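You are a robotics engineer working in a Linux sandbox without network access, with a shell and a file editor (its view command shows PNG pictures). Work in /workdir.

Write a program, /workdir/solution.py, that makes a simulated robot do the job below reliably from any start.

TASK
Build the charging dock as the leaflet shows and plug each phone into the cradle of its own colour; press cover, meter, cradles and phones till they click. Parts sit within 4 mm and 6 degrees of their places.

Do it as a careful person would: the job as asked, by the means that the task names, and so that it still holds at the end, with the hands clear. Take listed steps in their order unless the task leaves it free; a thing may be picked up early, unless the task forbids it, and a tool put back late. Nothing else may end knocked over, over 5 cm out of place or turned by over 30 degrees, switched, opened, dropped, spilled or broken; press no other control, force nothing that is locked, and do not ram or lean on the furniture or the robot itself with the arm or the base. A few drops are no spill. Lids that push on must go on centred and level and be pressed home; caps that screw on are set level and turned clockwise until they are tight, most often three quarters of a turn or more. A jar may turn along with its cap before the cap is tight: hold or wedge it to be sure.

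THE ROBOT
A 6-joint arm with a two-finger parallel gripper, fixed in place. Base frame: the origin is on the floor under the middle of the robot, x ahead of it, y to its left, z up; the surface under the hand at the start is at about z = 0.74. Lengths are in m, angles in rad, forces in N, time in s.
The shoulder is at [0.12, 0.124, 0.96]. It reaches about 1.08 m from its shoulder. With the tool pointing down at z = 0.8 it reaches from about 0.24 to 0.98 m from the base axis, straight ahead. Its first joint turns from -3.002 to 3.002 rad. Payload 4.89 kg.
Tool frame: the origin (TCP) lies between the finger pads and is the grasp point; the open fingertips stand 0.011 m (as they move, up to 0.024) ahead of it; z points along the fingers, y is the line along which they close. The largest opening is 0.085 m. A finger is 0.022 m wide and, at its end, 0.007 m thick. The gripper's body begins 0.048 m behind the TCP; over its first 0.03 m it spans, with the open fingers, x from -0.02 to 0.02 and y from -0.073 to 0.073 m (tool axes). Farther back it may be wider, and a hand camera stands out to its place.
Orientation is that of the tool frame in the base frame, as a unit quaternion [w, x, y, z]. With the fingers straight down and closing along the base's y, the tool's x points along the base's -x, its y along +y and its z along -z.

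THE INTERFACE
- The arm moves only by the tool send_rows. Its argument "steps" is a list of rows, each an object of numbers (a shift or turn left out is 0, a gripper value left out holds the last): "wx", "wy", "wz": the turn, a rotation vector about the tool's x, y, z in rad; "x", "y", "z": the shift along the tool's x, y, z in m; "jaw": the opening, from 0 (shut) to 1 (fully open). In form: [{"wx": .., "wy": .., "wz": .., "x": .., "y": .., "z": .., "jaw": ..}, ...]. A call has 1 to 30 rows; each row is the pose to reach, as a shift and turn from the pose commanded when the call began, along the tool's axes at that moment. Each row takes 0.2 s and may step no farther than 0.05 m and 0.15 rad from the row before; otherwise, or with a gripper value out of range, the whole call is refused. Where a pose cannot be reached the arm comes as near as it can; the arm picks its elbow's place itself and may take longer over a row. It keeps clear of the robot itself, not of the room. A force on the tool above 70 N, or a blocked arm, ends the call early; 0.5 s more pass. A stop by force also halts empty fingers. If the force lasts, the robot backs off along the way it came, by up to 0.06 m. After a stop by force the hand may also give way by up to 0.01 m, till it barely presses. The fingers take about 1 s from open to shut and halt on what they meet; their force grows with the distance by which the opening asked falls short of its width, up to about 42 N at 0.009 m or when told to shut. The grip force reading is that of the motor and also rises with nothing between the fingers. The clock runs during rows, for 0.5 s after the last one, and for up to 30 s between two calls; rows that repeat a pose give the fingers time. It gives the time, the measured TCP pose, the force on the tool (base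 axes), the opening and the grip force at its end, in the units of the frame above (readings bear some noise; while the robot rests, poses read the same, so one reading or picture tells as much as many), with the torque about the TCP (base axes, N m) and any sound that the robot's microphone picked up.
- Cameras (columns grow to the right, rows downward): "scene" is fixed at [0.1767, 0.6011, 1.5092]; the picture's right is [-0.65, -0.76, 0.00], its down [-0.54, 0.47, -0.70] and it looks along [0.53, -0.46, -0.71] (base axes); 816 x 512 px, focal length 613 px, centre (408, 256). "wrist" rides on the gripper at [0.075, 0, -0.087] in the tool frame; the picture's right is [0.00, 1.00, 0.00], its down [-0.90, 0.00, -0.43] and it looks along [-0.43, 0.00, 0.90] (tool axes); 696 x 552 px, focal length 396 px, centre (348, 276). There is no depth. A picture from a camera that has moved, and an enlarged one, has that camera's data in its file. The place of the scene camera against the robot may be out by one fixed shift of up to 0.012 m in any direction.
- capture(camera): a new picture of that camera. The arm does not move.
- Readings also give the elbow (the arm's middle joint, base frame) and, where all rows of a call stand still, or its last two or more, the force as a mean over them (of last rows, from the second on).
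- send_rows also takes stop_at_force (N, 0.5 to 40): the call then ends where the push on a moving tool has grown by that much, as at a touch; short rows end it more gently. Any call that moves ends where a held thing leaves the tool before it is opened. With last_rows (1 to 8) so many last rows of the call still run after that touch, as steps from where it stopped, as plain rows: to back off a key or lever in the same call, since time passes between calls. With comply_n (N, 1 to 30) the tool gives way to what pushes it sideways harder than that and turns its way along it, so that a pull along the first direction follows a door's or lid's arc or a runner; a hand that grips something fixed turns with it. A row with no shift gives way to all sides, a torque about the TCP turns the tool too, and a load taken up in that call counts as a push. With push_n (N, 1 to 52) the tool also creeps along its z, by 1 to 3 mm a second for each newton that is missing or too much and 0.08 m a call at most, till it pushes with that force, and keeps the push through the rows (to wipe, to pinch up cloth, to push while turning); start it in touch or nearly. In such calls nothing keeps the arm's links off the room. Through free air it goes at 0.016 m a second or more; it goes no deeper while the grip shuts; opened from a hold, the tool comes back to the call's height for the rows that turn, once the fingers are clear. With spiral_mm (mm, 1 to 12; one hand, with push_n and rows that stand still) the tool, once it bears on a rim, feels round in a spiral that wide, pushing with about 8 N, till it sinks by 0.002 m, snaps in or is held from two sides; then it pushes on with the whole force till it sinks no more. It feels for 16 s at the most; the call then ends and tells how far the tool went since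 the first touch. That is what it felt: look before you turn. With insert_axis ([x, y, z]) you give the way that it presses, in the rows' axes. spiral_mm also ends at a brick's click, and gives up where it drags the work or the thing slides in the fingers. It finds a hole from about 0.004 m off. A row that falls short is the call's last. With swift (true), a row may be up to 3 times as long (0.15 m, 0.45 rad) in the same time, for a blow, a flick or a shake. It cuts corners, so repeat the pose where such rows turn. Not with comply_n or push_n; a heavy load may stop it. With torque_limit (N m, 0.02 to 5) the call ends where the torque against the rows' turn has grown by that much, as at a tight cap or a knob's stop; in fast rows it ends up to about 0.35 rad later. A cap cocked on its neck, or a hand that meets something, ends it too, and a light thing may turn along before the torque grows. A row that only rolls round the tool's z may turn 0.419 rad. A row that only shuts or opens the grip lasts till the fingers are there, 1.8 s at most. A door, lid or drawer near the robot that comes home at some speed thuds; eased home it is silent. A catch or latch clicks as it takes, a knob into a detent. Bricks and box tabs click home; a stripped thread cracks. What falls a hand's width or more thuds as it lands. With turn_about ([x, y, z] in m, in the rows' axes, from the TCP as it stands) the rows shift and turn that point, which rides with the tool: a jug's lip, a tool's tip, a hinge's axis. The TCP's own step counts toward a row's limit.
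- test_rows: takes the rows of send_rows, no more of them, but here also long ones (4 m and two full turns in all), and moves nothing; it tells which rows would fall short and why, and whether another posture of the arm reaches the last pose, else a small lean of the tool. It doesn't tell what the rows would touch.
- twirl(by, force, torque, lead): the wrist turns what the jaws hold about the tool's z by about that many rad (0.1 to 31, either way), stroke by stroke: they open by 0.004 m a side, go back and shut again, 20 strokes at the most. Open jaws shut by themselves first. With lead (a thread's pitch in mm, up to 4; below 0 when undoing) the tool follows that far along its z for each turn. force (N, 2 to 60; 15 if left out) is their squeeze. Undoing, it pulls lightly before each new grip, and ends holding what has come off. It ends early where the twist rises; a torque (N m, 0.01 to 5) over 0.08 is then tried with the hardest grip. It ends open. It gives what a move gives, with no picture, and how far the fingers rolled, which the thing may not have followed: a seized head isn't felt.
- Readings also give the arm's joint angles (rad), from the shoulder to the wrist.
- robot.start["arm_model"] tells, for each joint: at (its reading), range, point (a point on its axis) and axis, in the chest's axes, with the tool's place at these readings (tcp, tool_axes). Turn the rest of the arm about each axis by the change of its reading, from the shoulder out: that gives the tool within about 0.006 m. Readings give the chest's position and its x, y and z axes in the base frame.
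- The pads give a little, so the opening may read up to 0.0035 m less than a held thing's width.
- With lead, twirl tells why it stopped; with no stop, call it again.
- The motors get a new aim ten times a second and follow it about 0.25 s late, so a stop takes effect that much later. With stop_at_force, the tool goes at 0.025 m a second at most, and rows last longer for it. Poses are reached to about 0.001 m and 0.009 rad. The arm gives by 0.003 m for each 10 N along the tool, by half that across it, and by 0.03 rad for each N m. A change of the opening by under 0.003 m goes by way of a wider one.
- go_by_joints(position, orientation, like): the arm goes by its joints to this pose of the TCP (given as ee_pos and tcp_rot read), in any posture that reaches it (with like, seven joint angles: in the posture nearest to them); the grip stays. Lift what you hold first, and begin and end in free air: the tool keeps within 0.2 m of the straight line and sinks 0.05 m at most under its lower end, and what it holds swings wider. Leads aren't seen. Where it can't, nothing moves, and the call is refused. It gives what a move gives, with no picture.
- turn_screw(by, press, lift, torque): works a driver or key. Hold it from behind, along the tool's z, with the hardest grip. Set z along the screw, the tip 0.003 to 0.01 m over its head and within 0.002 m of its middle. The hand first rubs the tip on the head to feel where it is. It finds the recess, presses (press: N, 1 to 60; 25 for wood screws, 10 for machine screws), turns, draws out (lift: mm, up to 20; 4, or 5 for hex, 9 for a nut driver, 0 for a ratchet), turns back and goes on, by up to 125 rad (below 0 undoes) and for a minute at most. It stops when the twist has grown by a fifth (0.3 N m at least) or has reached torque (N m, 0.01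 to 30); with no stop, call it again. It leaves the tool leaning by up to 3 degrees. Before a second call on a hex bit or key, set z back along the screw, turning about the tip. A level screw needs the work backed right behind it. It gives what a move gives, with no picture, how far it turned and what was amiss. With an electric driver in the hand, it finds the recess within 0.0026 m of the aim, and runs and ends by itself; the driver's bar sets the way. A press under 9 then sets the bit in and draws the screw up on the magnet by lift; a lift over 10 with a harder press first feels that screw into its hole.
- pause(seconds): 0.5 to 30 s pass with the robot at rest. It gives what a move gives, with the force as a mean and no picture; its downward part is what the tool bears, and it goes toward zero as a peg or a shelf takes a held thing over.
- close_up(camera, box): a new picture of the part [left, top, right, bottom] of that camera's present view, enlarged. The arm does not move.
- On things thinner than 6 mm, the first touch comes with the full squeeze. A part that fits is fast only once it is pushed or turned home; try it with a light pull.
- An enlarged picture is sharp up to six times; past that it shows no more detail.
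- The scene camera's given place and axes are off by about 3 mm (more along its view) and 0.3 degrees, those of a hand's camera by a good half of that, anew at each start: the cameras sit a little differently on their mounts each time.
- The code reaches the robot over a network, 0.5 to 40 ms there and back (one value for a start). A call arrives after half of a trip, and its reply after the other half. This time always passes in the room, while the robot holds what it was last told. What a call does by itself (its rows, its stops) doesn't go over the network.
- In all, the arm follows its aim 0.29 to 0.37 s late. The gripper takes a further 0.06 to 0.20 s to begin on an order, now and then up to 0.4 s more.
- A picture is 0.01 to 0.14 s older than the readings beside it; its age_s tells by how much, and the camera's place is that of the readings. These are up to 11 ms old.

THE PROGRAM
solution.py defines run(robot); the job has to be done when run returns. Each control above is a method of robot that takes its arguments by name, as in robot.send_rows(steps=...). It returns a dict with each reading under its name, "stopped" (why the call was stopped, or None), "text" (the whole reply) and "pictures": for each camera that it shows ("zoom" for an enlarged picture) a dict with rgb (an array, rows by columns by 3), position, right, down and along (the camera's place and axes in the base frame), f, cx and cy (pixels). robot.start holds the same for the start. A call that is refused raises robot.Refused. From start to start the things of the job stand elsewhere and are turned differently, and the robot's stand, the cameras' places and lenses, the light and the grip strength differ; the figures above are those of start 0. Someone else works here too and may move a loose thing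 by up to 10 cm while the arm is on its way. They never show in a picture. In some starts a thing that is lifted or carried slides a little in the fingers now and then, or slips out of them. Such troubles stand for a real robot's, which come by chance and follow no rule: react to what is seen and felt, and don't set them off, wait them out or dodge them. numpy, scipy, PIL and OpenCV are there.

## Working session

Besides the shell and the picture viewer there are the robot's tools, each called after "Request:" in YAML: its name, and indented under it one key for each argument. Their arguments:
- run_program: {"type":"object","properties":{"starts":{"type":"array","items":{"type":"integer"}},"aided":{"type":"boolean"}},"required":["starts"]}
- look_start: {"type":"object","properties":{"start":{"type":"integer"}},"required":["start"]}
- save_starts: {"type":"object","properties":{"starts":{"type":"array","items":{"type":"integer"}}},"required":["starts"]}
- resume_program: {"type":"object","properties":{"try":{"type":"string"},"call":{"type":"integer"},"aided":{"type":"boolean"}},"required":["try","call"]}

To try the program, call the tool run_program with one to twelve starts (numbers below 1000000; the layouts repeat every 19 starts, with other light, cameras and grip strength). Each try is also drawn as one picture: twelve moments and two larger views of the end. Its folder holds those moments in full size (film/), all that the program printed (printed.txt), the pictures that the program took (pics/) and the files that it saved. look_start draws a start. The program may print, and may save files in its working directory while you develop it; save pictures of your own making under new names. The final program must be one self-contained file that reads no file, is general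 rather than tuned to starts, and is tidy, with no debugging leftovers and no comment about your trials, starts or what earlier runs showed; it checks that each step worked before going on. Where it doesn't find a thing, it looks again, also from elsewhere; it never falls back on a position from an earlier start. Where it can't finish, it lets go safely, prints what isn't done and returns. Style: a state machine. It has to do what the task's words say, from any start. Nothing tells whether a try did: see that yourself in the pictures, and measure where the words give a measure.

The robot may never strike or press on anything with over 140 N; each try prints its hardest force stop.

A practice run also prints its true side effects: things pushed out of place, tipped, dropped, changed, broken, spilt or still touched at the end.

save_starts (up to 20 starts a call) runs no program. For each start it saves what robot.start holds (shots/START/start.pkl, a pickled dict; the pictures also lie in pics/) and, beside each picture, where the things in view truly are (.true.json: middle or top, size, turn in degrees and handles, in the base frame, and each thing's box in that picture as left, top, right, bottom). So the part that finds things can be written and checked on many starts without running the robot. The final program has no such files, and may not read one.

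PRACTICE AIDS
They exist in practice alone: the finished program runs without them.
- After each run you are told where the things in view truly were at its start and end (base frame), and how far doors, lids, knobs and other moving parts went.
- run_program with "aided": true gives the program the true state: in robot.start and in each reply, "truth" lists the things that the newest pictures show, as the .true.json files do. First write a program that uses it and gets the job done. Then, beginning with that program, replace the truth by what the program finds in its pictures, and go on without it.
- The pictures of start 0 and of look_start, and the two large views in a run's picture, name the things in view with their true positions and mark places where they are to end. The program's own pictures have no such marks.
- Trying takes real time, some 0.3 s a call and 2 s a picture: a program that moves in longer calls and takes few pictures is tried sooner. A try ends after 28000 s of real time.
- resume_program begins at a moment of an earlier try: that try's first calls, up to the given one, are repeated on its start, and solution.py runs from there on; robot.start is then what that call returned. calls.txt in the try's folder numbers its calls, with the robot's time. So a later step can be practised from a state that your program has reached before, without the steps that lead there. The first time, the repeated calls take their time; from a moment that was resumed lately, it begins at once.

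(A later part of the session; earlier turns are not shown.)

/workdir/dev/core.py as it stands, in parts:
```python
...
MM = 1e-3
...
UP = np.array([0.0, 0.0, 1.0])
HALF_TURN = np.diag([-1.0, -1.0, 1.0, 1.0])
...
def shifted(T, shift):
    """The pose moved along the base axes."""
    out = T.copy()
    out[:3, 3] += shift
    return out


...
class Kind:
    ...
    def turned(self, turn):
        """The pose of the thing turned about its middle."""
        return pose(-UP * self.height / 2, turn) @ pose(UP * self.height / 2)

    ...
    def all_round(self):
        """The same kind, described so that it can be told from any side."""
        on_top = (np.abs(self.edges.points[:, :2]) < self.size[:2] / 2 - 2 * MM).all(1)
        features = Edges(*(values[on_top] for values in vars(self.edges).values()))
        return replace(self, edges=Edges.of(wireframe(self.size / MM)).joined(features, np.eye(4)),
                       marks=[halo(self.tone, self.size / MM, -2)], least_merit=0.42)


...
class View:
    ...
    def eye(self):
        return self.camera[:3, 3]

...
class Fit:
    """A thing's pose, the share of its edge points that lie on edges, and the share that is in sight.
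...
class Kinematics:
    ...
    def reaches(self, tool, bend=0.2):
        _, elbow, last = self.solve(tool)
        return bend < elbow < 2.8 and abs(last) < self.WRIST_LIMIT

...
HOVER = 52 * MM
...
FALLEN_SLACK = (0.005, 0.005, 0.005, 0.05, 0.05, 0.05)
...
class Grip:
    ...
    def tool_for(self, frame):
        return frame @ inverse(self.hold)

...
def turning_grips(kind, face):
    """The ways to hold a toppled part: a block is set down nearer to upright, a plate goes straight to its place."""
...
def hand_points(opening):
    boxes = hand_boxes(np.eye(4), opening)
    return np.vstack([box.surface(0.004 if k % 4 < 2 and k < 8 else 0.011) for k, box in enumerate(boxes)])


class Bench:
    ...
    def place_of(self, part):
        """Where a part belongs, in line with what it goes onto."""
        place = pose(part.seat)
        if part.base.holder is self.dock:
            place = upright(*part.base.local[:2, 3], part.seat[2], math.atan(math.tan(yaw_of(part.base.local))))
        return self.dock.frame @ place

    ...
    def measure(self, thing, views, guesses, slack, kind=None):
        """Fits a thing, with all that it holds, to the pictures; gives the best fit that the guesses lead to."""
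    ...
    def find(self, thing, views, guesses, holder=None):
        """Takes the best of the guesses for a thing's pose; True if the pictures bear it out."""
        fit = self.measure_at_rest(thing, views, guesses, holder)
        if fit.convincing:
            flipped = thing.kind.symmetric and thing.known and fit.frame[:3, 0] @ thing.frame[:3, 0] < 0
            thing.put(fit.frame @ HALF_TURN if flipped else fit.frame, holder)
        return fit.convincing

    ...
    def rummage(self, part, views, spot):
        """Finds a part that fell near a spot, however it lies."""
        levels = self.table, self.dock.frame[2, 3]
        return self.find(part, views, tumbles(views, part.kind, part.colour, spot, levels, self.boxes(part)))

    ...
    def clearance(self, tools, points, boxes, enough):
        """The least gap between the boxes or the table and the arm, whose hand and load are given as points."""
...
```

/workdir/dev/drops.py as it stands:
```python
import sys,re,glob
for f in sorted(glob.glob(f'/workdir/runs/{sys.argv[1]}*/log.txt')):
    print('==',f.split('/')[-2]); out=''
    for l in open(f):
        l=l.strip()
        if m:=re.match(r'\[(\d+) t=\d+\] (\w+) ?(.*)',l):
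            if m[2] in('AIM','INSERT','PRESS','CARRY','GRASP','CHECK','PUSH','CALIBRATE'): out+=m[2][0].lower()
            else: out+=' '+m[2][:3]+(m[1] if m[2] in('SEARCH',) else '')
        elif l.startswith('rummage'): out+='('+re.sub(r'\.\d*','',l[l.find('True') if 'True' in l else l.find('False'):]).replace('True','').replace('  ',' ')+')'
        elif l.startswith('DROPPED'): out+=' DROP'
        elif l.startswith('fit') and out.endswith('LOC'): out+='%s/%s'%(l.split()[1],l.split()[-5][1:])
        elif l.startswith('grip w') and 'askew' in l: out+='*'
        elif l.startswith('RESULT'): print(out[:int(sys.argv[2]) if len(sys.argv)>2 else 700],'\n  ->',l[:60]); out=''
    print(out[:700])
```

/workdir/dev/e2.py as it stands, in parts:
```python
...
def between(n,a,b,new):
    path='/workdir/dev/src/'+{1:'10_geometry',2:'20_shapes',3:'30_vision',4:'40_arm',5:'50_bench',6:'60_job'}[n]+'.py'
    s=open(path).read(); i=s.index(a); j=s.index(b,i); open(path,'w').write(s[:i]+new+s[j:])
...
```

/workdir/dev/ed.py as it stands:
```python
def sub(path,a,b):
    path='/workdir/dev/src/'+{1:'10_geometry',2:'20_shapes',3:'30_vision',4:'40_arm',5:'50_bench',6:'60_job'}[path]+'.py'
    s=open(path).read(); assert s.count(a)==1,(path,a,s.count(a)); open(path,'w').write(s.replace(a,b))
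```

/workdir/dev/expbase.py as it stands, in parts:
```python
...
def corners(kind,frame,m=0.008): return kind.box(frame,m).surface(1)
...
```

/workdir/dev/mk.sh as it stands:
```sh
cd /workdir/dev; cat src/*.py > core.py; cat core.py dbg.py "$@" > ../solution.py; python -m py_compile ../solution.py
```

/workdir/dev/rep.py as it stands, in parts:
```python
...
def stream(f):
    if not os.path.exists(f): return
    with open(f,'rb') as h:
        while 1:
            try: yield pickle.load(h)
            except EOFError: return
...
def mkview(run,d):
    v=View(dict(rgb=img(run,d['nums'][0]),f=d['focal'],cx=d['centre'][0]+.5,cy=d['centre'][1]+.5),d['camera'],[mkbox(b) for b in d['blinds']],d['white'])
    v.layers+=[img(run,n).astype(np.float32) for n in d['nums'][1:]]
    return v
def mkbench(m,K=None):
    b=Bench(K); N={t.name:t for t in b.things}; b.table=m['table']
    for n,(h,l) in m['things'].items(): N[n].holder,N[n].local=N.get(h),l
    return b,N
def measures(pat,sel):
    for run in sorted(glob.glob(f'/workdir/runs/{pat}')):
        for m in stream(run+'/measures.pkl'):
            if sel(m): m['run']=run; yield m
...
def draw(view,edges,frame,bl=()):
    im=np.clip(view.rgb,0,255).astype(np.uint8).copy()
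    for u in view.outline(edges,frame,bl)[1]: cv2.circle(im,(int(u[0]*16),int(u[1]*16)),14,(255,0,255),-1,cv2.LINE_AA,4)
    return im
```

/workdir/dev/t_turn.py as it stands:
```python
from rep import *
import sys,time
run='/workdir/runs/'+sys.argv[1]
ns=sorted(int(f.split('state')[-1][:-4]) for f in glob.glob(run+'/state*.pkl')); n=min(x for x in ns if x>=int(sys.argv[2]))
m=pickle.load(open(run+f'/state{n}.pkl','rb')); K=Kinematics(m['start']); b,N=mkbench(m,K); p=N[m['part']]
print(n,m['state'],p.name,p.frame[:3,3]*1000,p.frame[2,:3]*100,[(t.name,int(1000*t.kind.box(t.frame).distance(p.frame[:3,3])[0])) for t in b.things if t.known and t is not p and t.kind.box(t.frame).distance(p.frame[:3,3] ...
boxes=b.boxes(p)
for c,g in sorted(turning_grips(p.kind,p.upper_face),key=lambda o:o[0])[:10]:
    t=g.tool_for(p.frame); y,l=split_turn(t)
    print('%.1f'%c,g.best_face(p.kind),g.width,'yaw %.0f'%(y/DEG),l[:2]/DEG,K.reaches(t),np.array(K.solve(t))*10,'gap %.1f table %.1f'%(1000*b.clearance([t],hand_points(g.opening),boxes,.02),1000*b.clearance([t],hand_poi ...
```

Request:
run_program:
  starts: [87,90]
  aided: true

```text
start 87: the program crashed; ended at 714 s after 334 calls; force stops 0; side effects: none; picture: runs/031_start87/film.png
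truly, at the start (base frame, m): dock base middle [0.569, 0.177, 0.752], turned 82.0 degrees; power module middle [0.819, 0.011, 0.756], turned 84.0 degrees; divider middle [0.477, -0.151, 0.785], turned 16.0 degrees; divider middle [0.511, -0.141, 0.786], turned 16.0 degrees; divider middle [0.542, -0.133, 0.786], turned 16.0 degrees; divider middle [0.57, -0.125, 0.786], turned 16.0 degrees; divider middle [0.6, -0.116, 0.787], turned 16.0 degrees; divider middle [0.631, -0.108, 0.787], turned 16.0 degrees; module cover middle [0.732, -0.037, 0.756], turned 75.0 degrees; current meter middle [0.561, -0.28, 0.748], turned 8.0 degrees; red cradle middle [0.804, 0.21, 0.756], turned -153.0 degrees; red mended phone middle [0.625, 0.438, 0.821], turned -177.0 degrees; yellow cradle middle [0.691, 0.156, 0.756], turned -161.0 degrees; yellow mended phone middle [0.705, 0.442, 0.822], turned -177.0 degrees; green cradle middle [0.816, 0.106, 0.756], turned -26.0 degrees; green mended phone middle [0.545, 0.433, 0.821], turned -177.0 degrees
truly, at the end (base frame, m): dock base middle [0.569, 0.177, 0.752], turned 83.0 degrees; divider middle [0.473, -0.043, 0.742], turned -164.0 degrees; divider middle [0.801, 0.33, 0.744], turned 56.0 degrees; divider middle [0.542, -0.133, 0.786], turned 16.0 degrees; divider middle [0.57, -0.125, 0.786], turned 16.0 degrees; divider middle [0.6, -0.116, 0.787], turned 16.0 degrees; divider middle [0.631, -0.108, 0.787], turned 16.0 degrees; module cover middle [0.584, 0.294, 0.777], turned 82.0 degrees; current meter middle [0.706, 0.012, 0.764], turned 170.0 degrees; red cradle middle [0.804, 0.21, 0.756], turned -153.0 degrees; red mended phone middle [0.625, 0.438, 0.821], turned -177.0 degrees; yellow cradle middle [0.691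, 0.156, 0.756], turned -161.0 degrees; yellow mended phone middle [0.705, 0.442, 0.822], turned -177.0 degrees; green cradle middle [0.816, 0.106, 0.756], turned -26.0 degrees; green mended phone middle [0.545, 0.433, 0.821], turned -177.0 degrees; blue cradle middle [0.569, 0.184, 0.771], turned -97.0 degrees
Traceback (most recent call last):
  File "solution.py", line 1701, in run
    def run(robot): Job(_Spy(robot)).run()
                    ~~~~~~~~~~~~~~~~~~~~^^
  File "solution.py", line 1247, in run
    state = getattr(self, state.name.lower())()
  File "solution.py", line 1672, in g
    t0=_time.process_time(); r=f(s); t0=_time.process_time()-t0
                               ~^^^
  File "solution.py", line 1394, in survey
    self.bench.take_stock(self.views)
    ~~~~~~~~~~~~~~~~~~~~~^^^^^^^^^^^^
  File "solution.py", line 1068, in take_stock
    self.update(thing, views)
    ~~~~~~~~~~~^^^^^^^^^^^^^^
  File "solution.py", line 1043, in update
    or not thing.holder and self.search(thing, views, self.table))
                            ~~~~~~~~~~~^^^^^^^^^^^^^^^^^^^^^^^^^^
  File "solution.py", line 1646, in _se
    r=_search(s,thing,views,level)
  File "solution.py", line 1023, in search
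    guesses = [guess for view in views for guess in sightings(view, kind, thing.colour, rest, others)
                                                    ~~~~~~~~~^^^^^^^^^^^^^^^^^^^^^^^^^^^^^^^^^^^^^^^^
  File "solution.py", line 636, in sightings
    pixels = np.argwhere(view.tones[kind.marks[0].tone or colour, "border"])[:, ::-1]
                         ~~~~~~~~~~^^^^^^^^^^^^^^^^^^^^^^^^^^^^^^^^^^^^^^^^
KeyError: ('pale', 'border')

start 90: the program ran to its end; ended at 1431 s after 648 calls; force stops 0; side effects: none; picture: runs/031_start90/film.png
truly, at the start (base frame, m): dock base middle [0.64, 0.195, 0.753], turned -90.0 degrees; power module middle [0.482, 0.202, 0.754], turned -161.0 degrees; divider middle [0.506, -0.125, 0.786], turned -1.0 degrees; divider middle [0.542, -0.126, 0.786], turned -1.0 degrees; divider middle [0.573, -0.127, 0.786], turned -1.0 degrees; divider middle [0.602, -0.128, 0.786], turned -1.0 degrees; divider middle [0.634, -0.128, 0.787], turned -1.0 degrees; divider middle [0.666, -0.129, 0.787], turned -1.0 degrees; module cover middle [0.764, -0.002, 0.756], turned -58.0 degrees; current meter middle [0.499, 0.098, 0.748], turned 48.0 degrees; red cradle middle [0.8, 0.2, 0.756], turned -86.0 degrees; red mended phone middle [0.616, 0.497, 0.821], turned 163.0 degrees; yellow cradle middle [0.82, 0.124, 0.756], turned 51.0 degrees; yellow mended phone middle [0.693, 0.474, 0.822], turned 163.0 degrees; green cradle middle [0.561, 0.386, 0.756], turned -91.0 degrees; green mended phone middle [0.539, 0.52, 0.821], turned 163.0 degrees
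truly, at the end (base frame, m): dock base middle [0.64, 0.195, 0.753], turned -90.0 degrees; divider middle [0.641, -0.008, 0.744], turned -132.0 degrees; divider middle [0.639, 0.167, 0.79], turned 90.0 degrees; divider middle [0.83, 0.09, 0.744], turned -79.0 degrees; divider middle [0.603, -0.128, 0.786], turned -1.0 degrees; divider middle [0.634, -0.128, 0.787], turned -1.0 degrees; divider middle [0.666, -0.129, 0.787], turned -1.0 degrees; module cover middle [0.639, 0.077, 0.778], turned -90.0 degrees; current meter middle [0.639, 0.077, 0.794], turned -90.0 degrees; red cradle middle [0.8, 0.2, 0.756], turned -86.0 degrees; red mended phone middle [0.616, 0.497, 0.821], turned 163.0 degrees; yellow cradle middle [0.837, 0.144, 0.756], turned 53.0 degrees; yellow mended phone middle [0.693, 0.474, 0.822], turned 163.0 degrees; green cradle middle [0.561, 0.386, 0.756], turned -91.0 degrees; green mended phone middle [0.539, 0.52, 0.821], turned 163.0 degrees; blue cradle middle [0.64, 0.188, 0.772], turned -91.0 degrees
Not done: green cradle, yellow cradle, red cradle, divider 1, divider 3, divider 4, divider 5, divider 6, blue phone, green phone, yellow phone, red phone
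```

```bash
cd /workdir/dev; python drops.py 031 420; grep -h "out of reach\|leant\|REFUSED" ../runs/031*/log.txt | sed 's/.*row [0-9]*: //; s/;.*//' | cut -c1-100 | sort | uniq -c
```

```text
== 031_start87
 SURc LOCm001/.99gc ALIaipc 
  -> RESULT power module done {'LOCATE': 1, 'ALIGN': 1}
 LOCm007/.91gc ALIaipc 
  -> RESULT cover done {'LOCATE': 1, 'ALIGN': 1}
 LOCm013/.89g DROP SEA76( [759 16 750] [ 5 -15 -98]) LOCm014/.85*g PAR LOCm018/.69* LOCm022/.77* LOCm026/.69* LOCm030/.77* LOCm034/.69* LOCm038/.76* LOCm042/.71* LOCm046/.77* LOCm050/.69* LOCm054/.76* LOCm058/.70* LOCm062/.77* LOCm066/.70* 
  -> RESULT meter FAILED {'LOCATE': 16, 'SEARCH': 1, 'PARK': 1}
 LOCm070/.79g LOCm071/.98 LOCm073/.91gc ALIaipc 
  -> RESULT purple cradle done {'LOCATE': 3, 'ALIGN': 1}
 LOCm080/.94gc ALIaipc 
  -> RESULT blue cradle done {'LOCATE': 1, 'ALIGN': 1}
 LOCm086/.98g DROP SEA180( [473 -42 742] [100 0 -0]) LOC SEA192( [473 -42 742] [100 -0 0]) LOC SEA204( [473 -42 742] [100 2 -0]) LOC SEA216( [473 -42 742] [100 0 -0]) LOC SEA228( [473 -43 742] [100 0 -0]) LOC SEA240( [473 -42 743 ] [100 1 0]) LOC SEA252( [473 -42 742] [100 1 -0]) LOC SEA264( [473 -42 742] [100 -2 -0]) LOC 
  -> RESULT divider 1 FAILED {'LOCATE': 9, 'SEARCH': 9}
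 LOCm087/.97g DROP SEA285( [768 339 745] [-100 -1 0]) LOC SEA297( [768 339 744] [-100 1 -1 ]) LOCm088/.66g LOCm090/.82g SUR
== 031_start90
 SURc LOCm001/.95gc ALIaipc 
  -> RESULT power module done {'LOCATE': 1, 'ALIGN': 1}
 LOCm007/.98gc ALIaipc 
  -> RESULT cover done {'LOCATE': 1, 'ALIGN': 1}
 LOCm013/.94g DROP SEA74( [490 215 755] [-99 2 2]) LOCm014/.62*g LOCm018/.00* SEA97( [478 283 756] [99 -3 2]) LOCm022/.60* LOCm026/.44* LOCm030/.72* LOCm034/.84*g PAR LOCm038/.00* SEA129( [460 208 754] [99 1 2]) LOCm042/.59* LOCm046/.74* LOCm050/.82*g PAR LOCm054/.64gc ALIaicpc 
  -> RESULT meter done {'LOCATE': 12, 'SEARCH': 3, 'PARK': 2, 'AL
 LOCm065/.98gc ALIaiaipaipaia ALIaipc 
  -> RESULT purple cradle done {'LOCATE': 1, 'ALIGN': 2}
 LOCm074/.94gc ALIaipc 
  -> RESULT blue cradle done {'LOCATE': 1, 'ALIGN': 1}
 LOCm080/.94g DROP SEA256( [640 -4 756] [ 97 15 -15 ]) LOC SEA268( [639 -4 756] [ 97 15 -16]) LOC SEA280( [639 -4 756] [ 97 -16 16]) LOCm081/.66g LOCm083/.45 LOC SEA302( [641 -7 744] [100 0 0]) LOC SEA315( [641 -7 744] [100 0 0]) LOC SEA327( [641 -7 744] [100 -0 0]) LOC SEA339( [641 -7 744] [100 -0 -1]) LOC SEA351( [641 -7 744] [100 1 1]) LOC 
  -> RESULT divider 1 FAILED {'LOCATE': 11, 'SEARCH': 9}
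 LOCm085/.97g DROP SEA372( [770 91 744] [-100 0 -0]) LOCm086/.70gc ALIaipc 
  -> RESULT divider 2 done {'LOCATE': 2, 'SEARCH': 1, 'ALIGN': 1}
 LOCm093/.98g DROP SEA417( [800 49 744] [-100 0 0]) LOCm094/.71g LOCm096/.12 SEA438( [831 91 744] [-100 0 0]) LOCm098/.68 LOC SEA453( [831 91 745] [-99 -3 0]) LOCm100/.69 LOC SEA467( [831 91 745] [-99 -3 0]) LOCm102/.69g SUR LOC SEA494( [829 89 744] [-100 0 0]) LOC SEA506( [829 89 744] [-100 -0 0]) LOC SEA518( [830 89 744] [-100 -0 0]) LOC SEA530( [830 89 744] [-100 -0 0]) LOC 
  -> RESULT divider 3 FAILED {'LOCATE': 13, 'SEARCH': 9}
 LOCm104/.86g LOCm105/.86g DROP SEA558( [732 289 760] [98 -3 19]) LOCm106/.78gc ALIaicpc 
  -> RESULT purple phone done {'LOCATE': 3, 'SEARCH': 1, 'ALIGN':
 LOCm117/.77g DROP SEA611(False) SUR LOCm118/.04 SEA635(False) 
  -> RESULT blue phone FAILED {'LOCATE': 2, 'SEARCH': 2}
 FIN
      1 the arm would meet the robot's body
```

```bash
cd /workdir/dev; grep -h "fit m0\(1[89]\|2[0-5]\)" ../runs/031_start87/log.txt | cut -c1-120; grep -A8 "fit m0\(88\|90\)" ../runs/031_start87/log.txt | grep -v "fit m" | cut -c1-150;  grep -A7 "fit m0\(94\)" ../runs/031_start90/log.txt | grep -v "fit m" | cut -c1-150; grep -A10 "fit m014" ../runs/031_start90/log.txt | grep -v "fit m" | cut -c1-150; python - <<'EOF'
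from rep import *
ims=[]
for run,k in (('031_start87',18),('031_start87',22),('031_start87',88),('031_start90',14),('031_start90',18)):
    m=next(measures(run,lambda m:m['name'].startswith('m%03d'%k))); b,N=mkbench(m); v=mkview(m['run'],m['views'][0])
    ims.append(draw(v,N[m['thing']].kind.all_round.edges,m['fit'])[100:500,150:550])
run='/workdir/runs/031_start90'; m=[m for m in stream(run+'/rummage.pkl') if m['thing']=='blue phone'][0]
v=mkview(run,m['views'][0]); ims.append(v.rgb.astype(np.uint8)[30:430,150:550])
cv2.imwrite('/tmp/s.png',np.vstack([np.hstack(ims[:3]),np.hstack(ims[3:])])[...,::-1])
EOF
```

```text
  fit m018 d= meter [ 0.5 2.5 -3.8 1.2 -6.1 -0. ] merit 0.69 sup 0.70 seen 0.68
  fit m019 d= meter [ 0.5 -2.5 3.7 0.6 5.1 -0. ] merit 0.99 sup 1.00 seen 0.45
  fit m020 d= meter [-0.5 2.5 3.7 -0.6 -5.1 -0. ] merit 0.99 sup 1.00 seen 0.45
  fit m021 d= meter [-0.5 -2.5 -3.8 -1. 5.6 -0.1] merit 0.66 sup 0.66 seen 0.68
  fit m022 d= meter [ 0.2 0.1 -6.2 -8. 0.8 -3.6] merit 0.77 sup 0.78 seen 0.68
  fit m023 d= meter [ 0.2 0.1 6.2 -6.1 -1.5 3.6] merit 0.99 sup 1.00 seen 0.45
  fit m024 d= meter [-0.2 -0.1 6.2 6.1 1.5 3.6] merit 0.99 sup 1.00 seen 0.45
  fit m025 d= meter [-0.2 -0.1 -6.2 5.9 -1.4 -3.6] merit 0.72 sup 0.72 seen 0.68
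  grip w 70 yaw 58 roll 0.00 pitch -0.65 at [747.5 305.1 744.2] up [-100. -0.3 0.2] 
[311 t=682] GRASP 
  grip 24.8 F 4.6 [-0.2 -0.8 6.3]
  asked 83.0
  grip 83.3 F 0.0 [-0. -0.1 0.3]
[316 t=689] LOCATE divider 2
  grip w 70 yaw 57 roll 0.00 pitch -0.62 at [751.2 311.7 745.7] up [-100. -0.4 2.8] 
[318 t=690] GRASP 
  grip 0.0 F 22.1 [ 0.1 -0.1 7.3]
  asked 83.0
  grip 82.8 F 0.1 [0. 0.1 0.3]
[323 t=698] SURVEY 
  grip w 70 yaw 135 roll -0.01 pitch -0.62 at [827.1 23.2 744.6] up [-100. 1. 2.9] 
[431 t=888] GRASP 
  >> 434 ['stopped in row 1: the held thing left the tool; the commanded pose is now the measured one', 'STOPPED stopped in row 1: the held thing left
  grip 9.4 F 11.6 [-0.3 -0.5 5.2]
  asked 83.0
  grip 83.2 F 0.1 [-0.1 -0.2 3. ]
  grip w 44 yaw -7 roll 0.00 pitch 0.95 at [497.6 214.5 752.1] up [-100. 0.2 -2.9] askew
[90 t=177] GRASP 
  grip 0.0 F 19.8 [-0.1 0.3 -0.1]
  asked 57.0
  grip 57.1 F 0.1 [-0.2 -0.2 0. ]
[95 t=184] LOCATE meter
```

View /tmp/s.png

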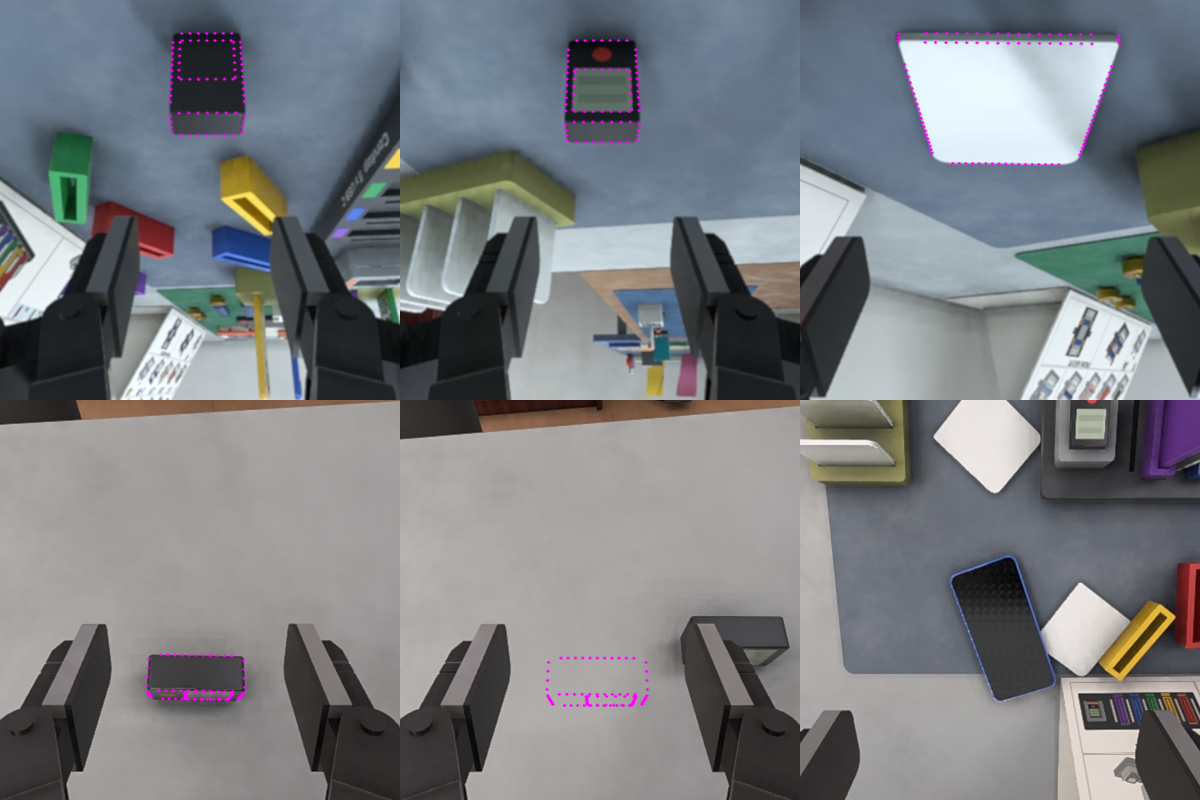

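```bash
cd /workdir/dev; python - <<'EOF'
from ed import sub
from e2 import between
sub(5,'FALLEN_SLACK = (0.005, 0.005, 0.005, 0.05, 0.05, 0.05)\n','')
between(5,'        fits = [self.measure(thing, views, [guess @ turn], FALLEN_SLACK','    def find(self','''        fits = [self.measure(thing, views, [guess @ turn], (*0.005 - 0.004 * abs(guess[2, :3]), 0.05, 0.05, 0.05), kind)
                for guess in guesses for turn in turns]
        return max(fits, default=Fit(np.eye(4)),
                   key=lambda fit: fit.seen * (fit.support - 0.35) + fit.merit / 8 + 0.02 * (fit is fits[0]))

''')
sub(2,'''    """All twelve edges of a block (mm), without its corners."""''','''    """All twelve edges of a block (mm), without its corners; being rounded, they show a little inside its size."""''')
sub(2,'''        lines.append((*((sum(faces) + end * axes[k] - UP) * half for end in (-0.75, 0.75)), faces))''',
'''        lines.append((*((sum(faces) + end * axes[k]) * (half - 0.5) - UP * half for end in (-0.75, 0.75)), faces))''')
sub(3,'''        masks = {"pale": (saturation < 0.22) & (value > 0.55), "dark": value < 0.42}
''','''        masks = {"pale": (saturation < 0.22) & (value > 0.55), "dark": value < 0.42}
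        masks["pale", "border"] = masks["pale"] & (value > 1.3 * cv2.erode(value, window))
''')
sub(5,'''    depth = 0.7 * min(face.size[2], kind.height, 26 * MM) if toppled else kind.grip_depth
''','''    depth = 0.7 * min(face.size[2], kind.height, 26 * MM) if toppled else kind.grip_depth
    if face.size[2] < 0.01:
        depth = face.size[2] + MM
''')
EOF
sh mk.sh; cat > t_var.py <<'EOF'
from rep import *
import sys
last=None
for m in measures(sys.argv[1],lambda m:m.get('allround') and m['thing'] in sys.argv[2:]):
    key=(m['run'],m['views'][0]['nums'][0])
    if key==last: continue
    last=key
    b,N=mkbench(m); p=N[m['thing']]; p.fallen=True; views=[mkview(m['run'],d) for d in m['views']]; kind=p.kind.all_round; g=m['guess']
    turns=[kind.turned(t) for t in (np.zeros(3),*math.pi*np.eye(3))][:2 if kind.symmetric else 4]
    fs=[b.measure(p,views,[g@t],(*0.005 - 0.004 * abs(g[2, :3]), 0.05, 0.05, 0.05),kind) for t in turns]
    print(m['run'][-11:],m['name'][:4],p.name[:6],g[2,:3].round().astype(int),(fs[0].frame-g)[:3,3]*1000,'|'.join('s%.2f ev %.2f'%(f.support,f.seen*(f.support-.35)+f.merit/8) for f in fs))
EOF
OMP_NUM_THREADS=1 python t_var.py '03[01]*' meter cover 'power module' | grep -v "start87 m0\(3[0-9]\|4[0-9]\|5[0-9]\|6[0-9]\)"; cat >> t_turn.py <<'EOF'
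place=b.place_of(p)
for c,g in sorted(turning_grips(p.kind,p.upper_face),key=lambda o:o[0]):
  if not g.askew:
    t=g.tool_for(p.frame); print('%.1f'%c,K.reaches(t),K.reaches(shifted(t,UP*HOVER)),'%.0f'%(1000*b.clearance([t],hand_points(g.opening),boxes,.02)),[(K.reaches(u),K.reaches(shifted(u,UP*0.066)),round(1000*b.clearance([u],hand_points(g.opening),boxes,.02))) for u in (g.tool_for(place),g.tool_for(place@HALF_TURN))])
EOF
python t_turn.py 031_start87 190 | sed -n '1p;12,30p' | sed 's/np.True_/T/g; s/np.False_/F/g'
```

```text
030_start87 m002 power  [1 0 0] [-0.4  2.3  0.5] s0.99 ev 0.51|s1.00 ev 0.42|s1.00 ev 0.42|s0.76 ev 0.34
030_start87 m006 power  [0 0 1] [1.9 1.  1.2] s0.57 ev 0.20|s0.66 ev 0.21|s0.64 ev 0.20|s0.46 ev 0.11
030_start87 m016 cover [0 0 1] [-0.5 -0.3 -0.5] s0.59 ev 0.21|s0.53 ev 0.13|s0.70 ev 0.18|s0.63 ev 0.28
030_start87 m026 meter [ 0  0 -1] [-0.1  0.6 -0.1] s0.84 ev 0.32|s0.54 ev 0.20|s0.54 ev 0.20|s0.95 ev 0.38
030_start93 m002 power  [0 0 1] [-0.4  0.1  1.2] s0.99 ev 0.54|s0.98 ev 0.43|s0.98 ev 0.43|s0.74 ev 0.34
030_start93 m006 power  [0 0 1] [ 8.  -8.5  0.3] s0.20 ev -0.09|s0.23 ev -0.05|s0.20 ev -0.06|s0.23 ev -0.07
030_start93 m010 power  [ 0  0 -1] [-1.1 -0.3  1. ] s1.00 ev 0.41|s0.75 ev 0.33|s0.75 ev 0.33|s1.00 ev 0.41
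030_start93 m014 power  [ 0 -1  0] [-1.  -0.   2.2] s0.98 ev 0.51|s0.97 ev 0.40|s0.97 ev 0.40|s0.79 ev 0.37
030_start93 m018 power  [0 0 1] [1.3 0.  1.6] s0.90 ev 0.44|s0.74 ev 0.25|s0.74 ev 0.25|s0.54 ev 0.17
030_start93 m028 cover [0 0 1] [ 0.1  0.2 -0.1] s0.77 ev 0.37|s0.68 ev 0.19|s0.68 ev 0.19|s0.60 ev 0.23
030_start93 m038 meter [0 0 1] [-0.1 -0.4 -0.2] s0.96 ev 0.51|s1.00 ev 0.38|s1.00 ev 0.38|s0.76 ev 0.35
031_start87 m014 meter [ 0  0 -1] [0.  0.3 0.5] s0.89 ev 0.35|s0.81 ev 0.42|s0.68 ev 0.31|s0.89 ev 0.35
031_start87 m018 meter [ 0 -1  0] [-0.4 -0.2  0.8] s0.68 ev 0.31|s1.00 ev 0.41|s1.00 ev 0.41|s0.64 ev 0.28
031_start87 m022 meter [0 1 0] [-0.8 -3.   2.3] s1.00 ev 0.57|s1.00 ev 0.41|s1.00 ev 0.41|s0.77 ev 0.39
031_start87 m026 meter [ 0 -1  0] [0.8 3.6 1.8] s0.67 ev 0.30|s1.00 ev 0.41|s1.00 ev 0.41|s0.64 ev 0.28
031_start90 m014 meter [-1  0  0] [-0.2 -0.4 -0.2] s0.83 ev 0.42|s0.80 ev 0.29|s0.80 ev 0.29|s0.71 ev 0.32
031_start90 m018 meter [-1  0  0] [0.1 0.6 0. ] s0.00 ev -0.25|s0.00 ev -0.16|s0.00 ev -0.16|s0.00 ev -0.25
031_start90 m022 meter [1 0 0] [ 0.7  0.1 -0.5] s0.76 ev 0.39|s0.94 ev 0.39|s0.94 ev 0.39|s0.96 ev 0.56
031_start90 m026 meter [1 0 0] [ 3.5 -0.7  2. ] s0.67 ev 0.30|s0.96 ev 0.38|s0.96 ev 0.38|s0.68 ev 0.30
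031_start90 m030 meter [1 0 0] [-2.2  0.4  1.5] s0.72 ev 0.36|s0.96 ev 0.41|s0.96 ev 0.41|s0.89 ev 0.50
031_start90 m034 meter [-1  0  0] [ 1.5 -0.5  1.9] s0.89 ev 0.50|s0.98 ev 0.42|s0.98 ev 0.42|s0.78 ev 0.40
031_start90 m038 meter [-1  0  0] [ 0. -0. -0.] s0.00 ev -0.25|s0.00 ev -0.17|s0.00 ev -0.17|s0.00 ev -0.25
031_start90 m042 meter [1 0 0] [ 0.3 -0.5  0.4] s0.72 ev 0.35|s1.00 ev 0.43|s1.00 ev 0.43|s0.72 ev 0.35
031_start90 m046 meter [1 0 0] [ 1.8 -5.   0.5] s0.60 ev 0.25|s0.89 ev 0.36|s0.89 ev 0.36|s0.91 ev 0.50
031_start90 m050 meter [-1  0  0] [-0.6  1.3  1.5] s0.91 ev 0.49|s0.87 ev 0.35|s0.87 ev 0.35|s0.65 ev 0.29
031_start90 m054 meter [0 0 1] [ 3.6 -2.  -0.4] s0.85 ev 0.42|s0.94 ev 0.34|s0.94 ev 0.34|s0.72 ev 0.32
192 SEARCH divider 1 [512.1 -32.1 742.4] [100.    0.5  -0.2] [('divider rack', 61), ('dock', 61), ('divider 2', 76), ('divider 3', 70), ('divider 4', 76), ('divider 5', 94), ('divider 6', 117)]
1.3 True True -2 [(True, True, -4), (True, True, -1)]
1.6 True True -2 [(True, True, -13), (True, True, -1)]
1.6 True True -2 [(True, True, -3), (True, True, 6)]
1.9 True True -1 [(True, True, -22), (True, True, -1)]
1.9 True True -2 [(True, True, -2), (True, True, 16)]
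2.2 True True -2 [(True, True, -31), (True, True, -11)]
2.2 True True -1 [(True, True, -2), (True, True, 20)]
2.5 True True -1 [(True, True, -38), (True, True, -11)]
2.5 True True -2 [(True, True, 2), (True, True, 20)]
3.7 True True -2 [(True, True, -1), (True, True, -1)]
4.0 True True -3 [(True, True, -1), (True, True, 9)]
4.0 True True -2 [(True, True, -1), (True, True, -1)]
4.3 True True -3 [(True, True, -1), (True, True, 19)]
4.3 True True -2 [(True, True, 0), (True, True, -1)]
4.6 True True -3 [(True, True, -2), (True, True, 20)]
4.6 True True -2 [(True, True, -9), (True, True, -9)]
4.9 True True -4 [(True, True, -2), (True, True, 20)]
4.9 True True -2 [(True, True, -11), (True, True, -11)]
```

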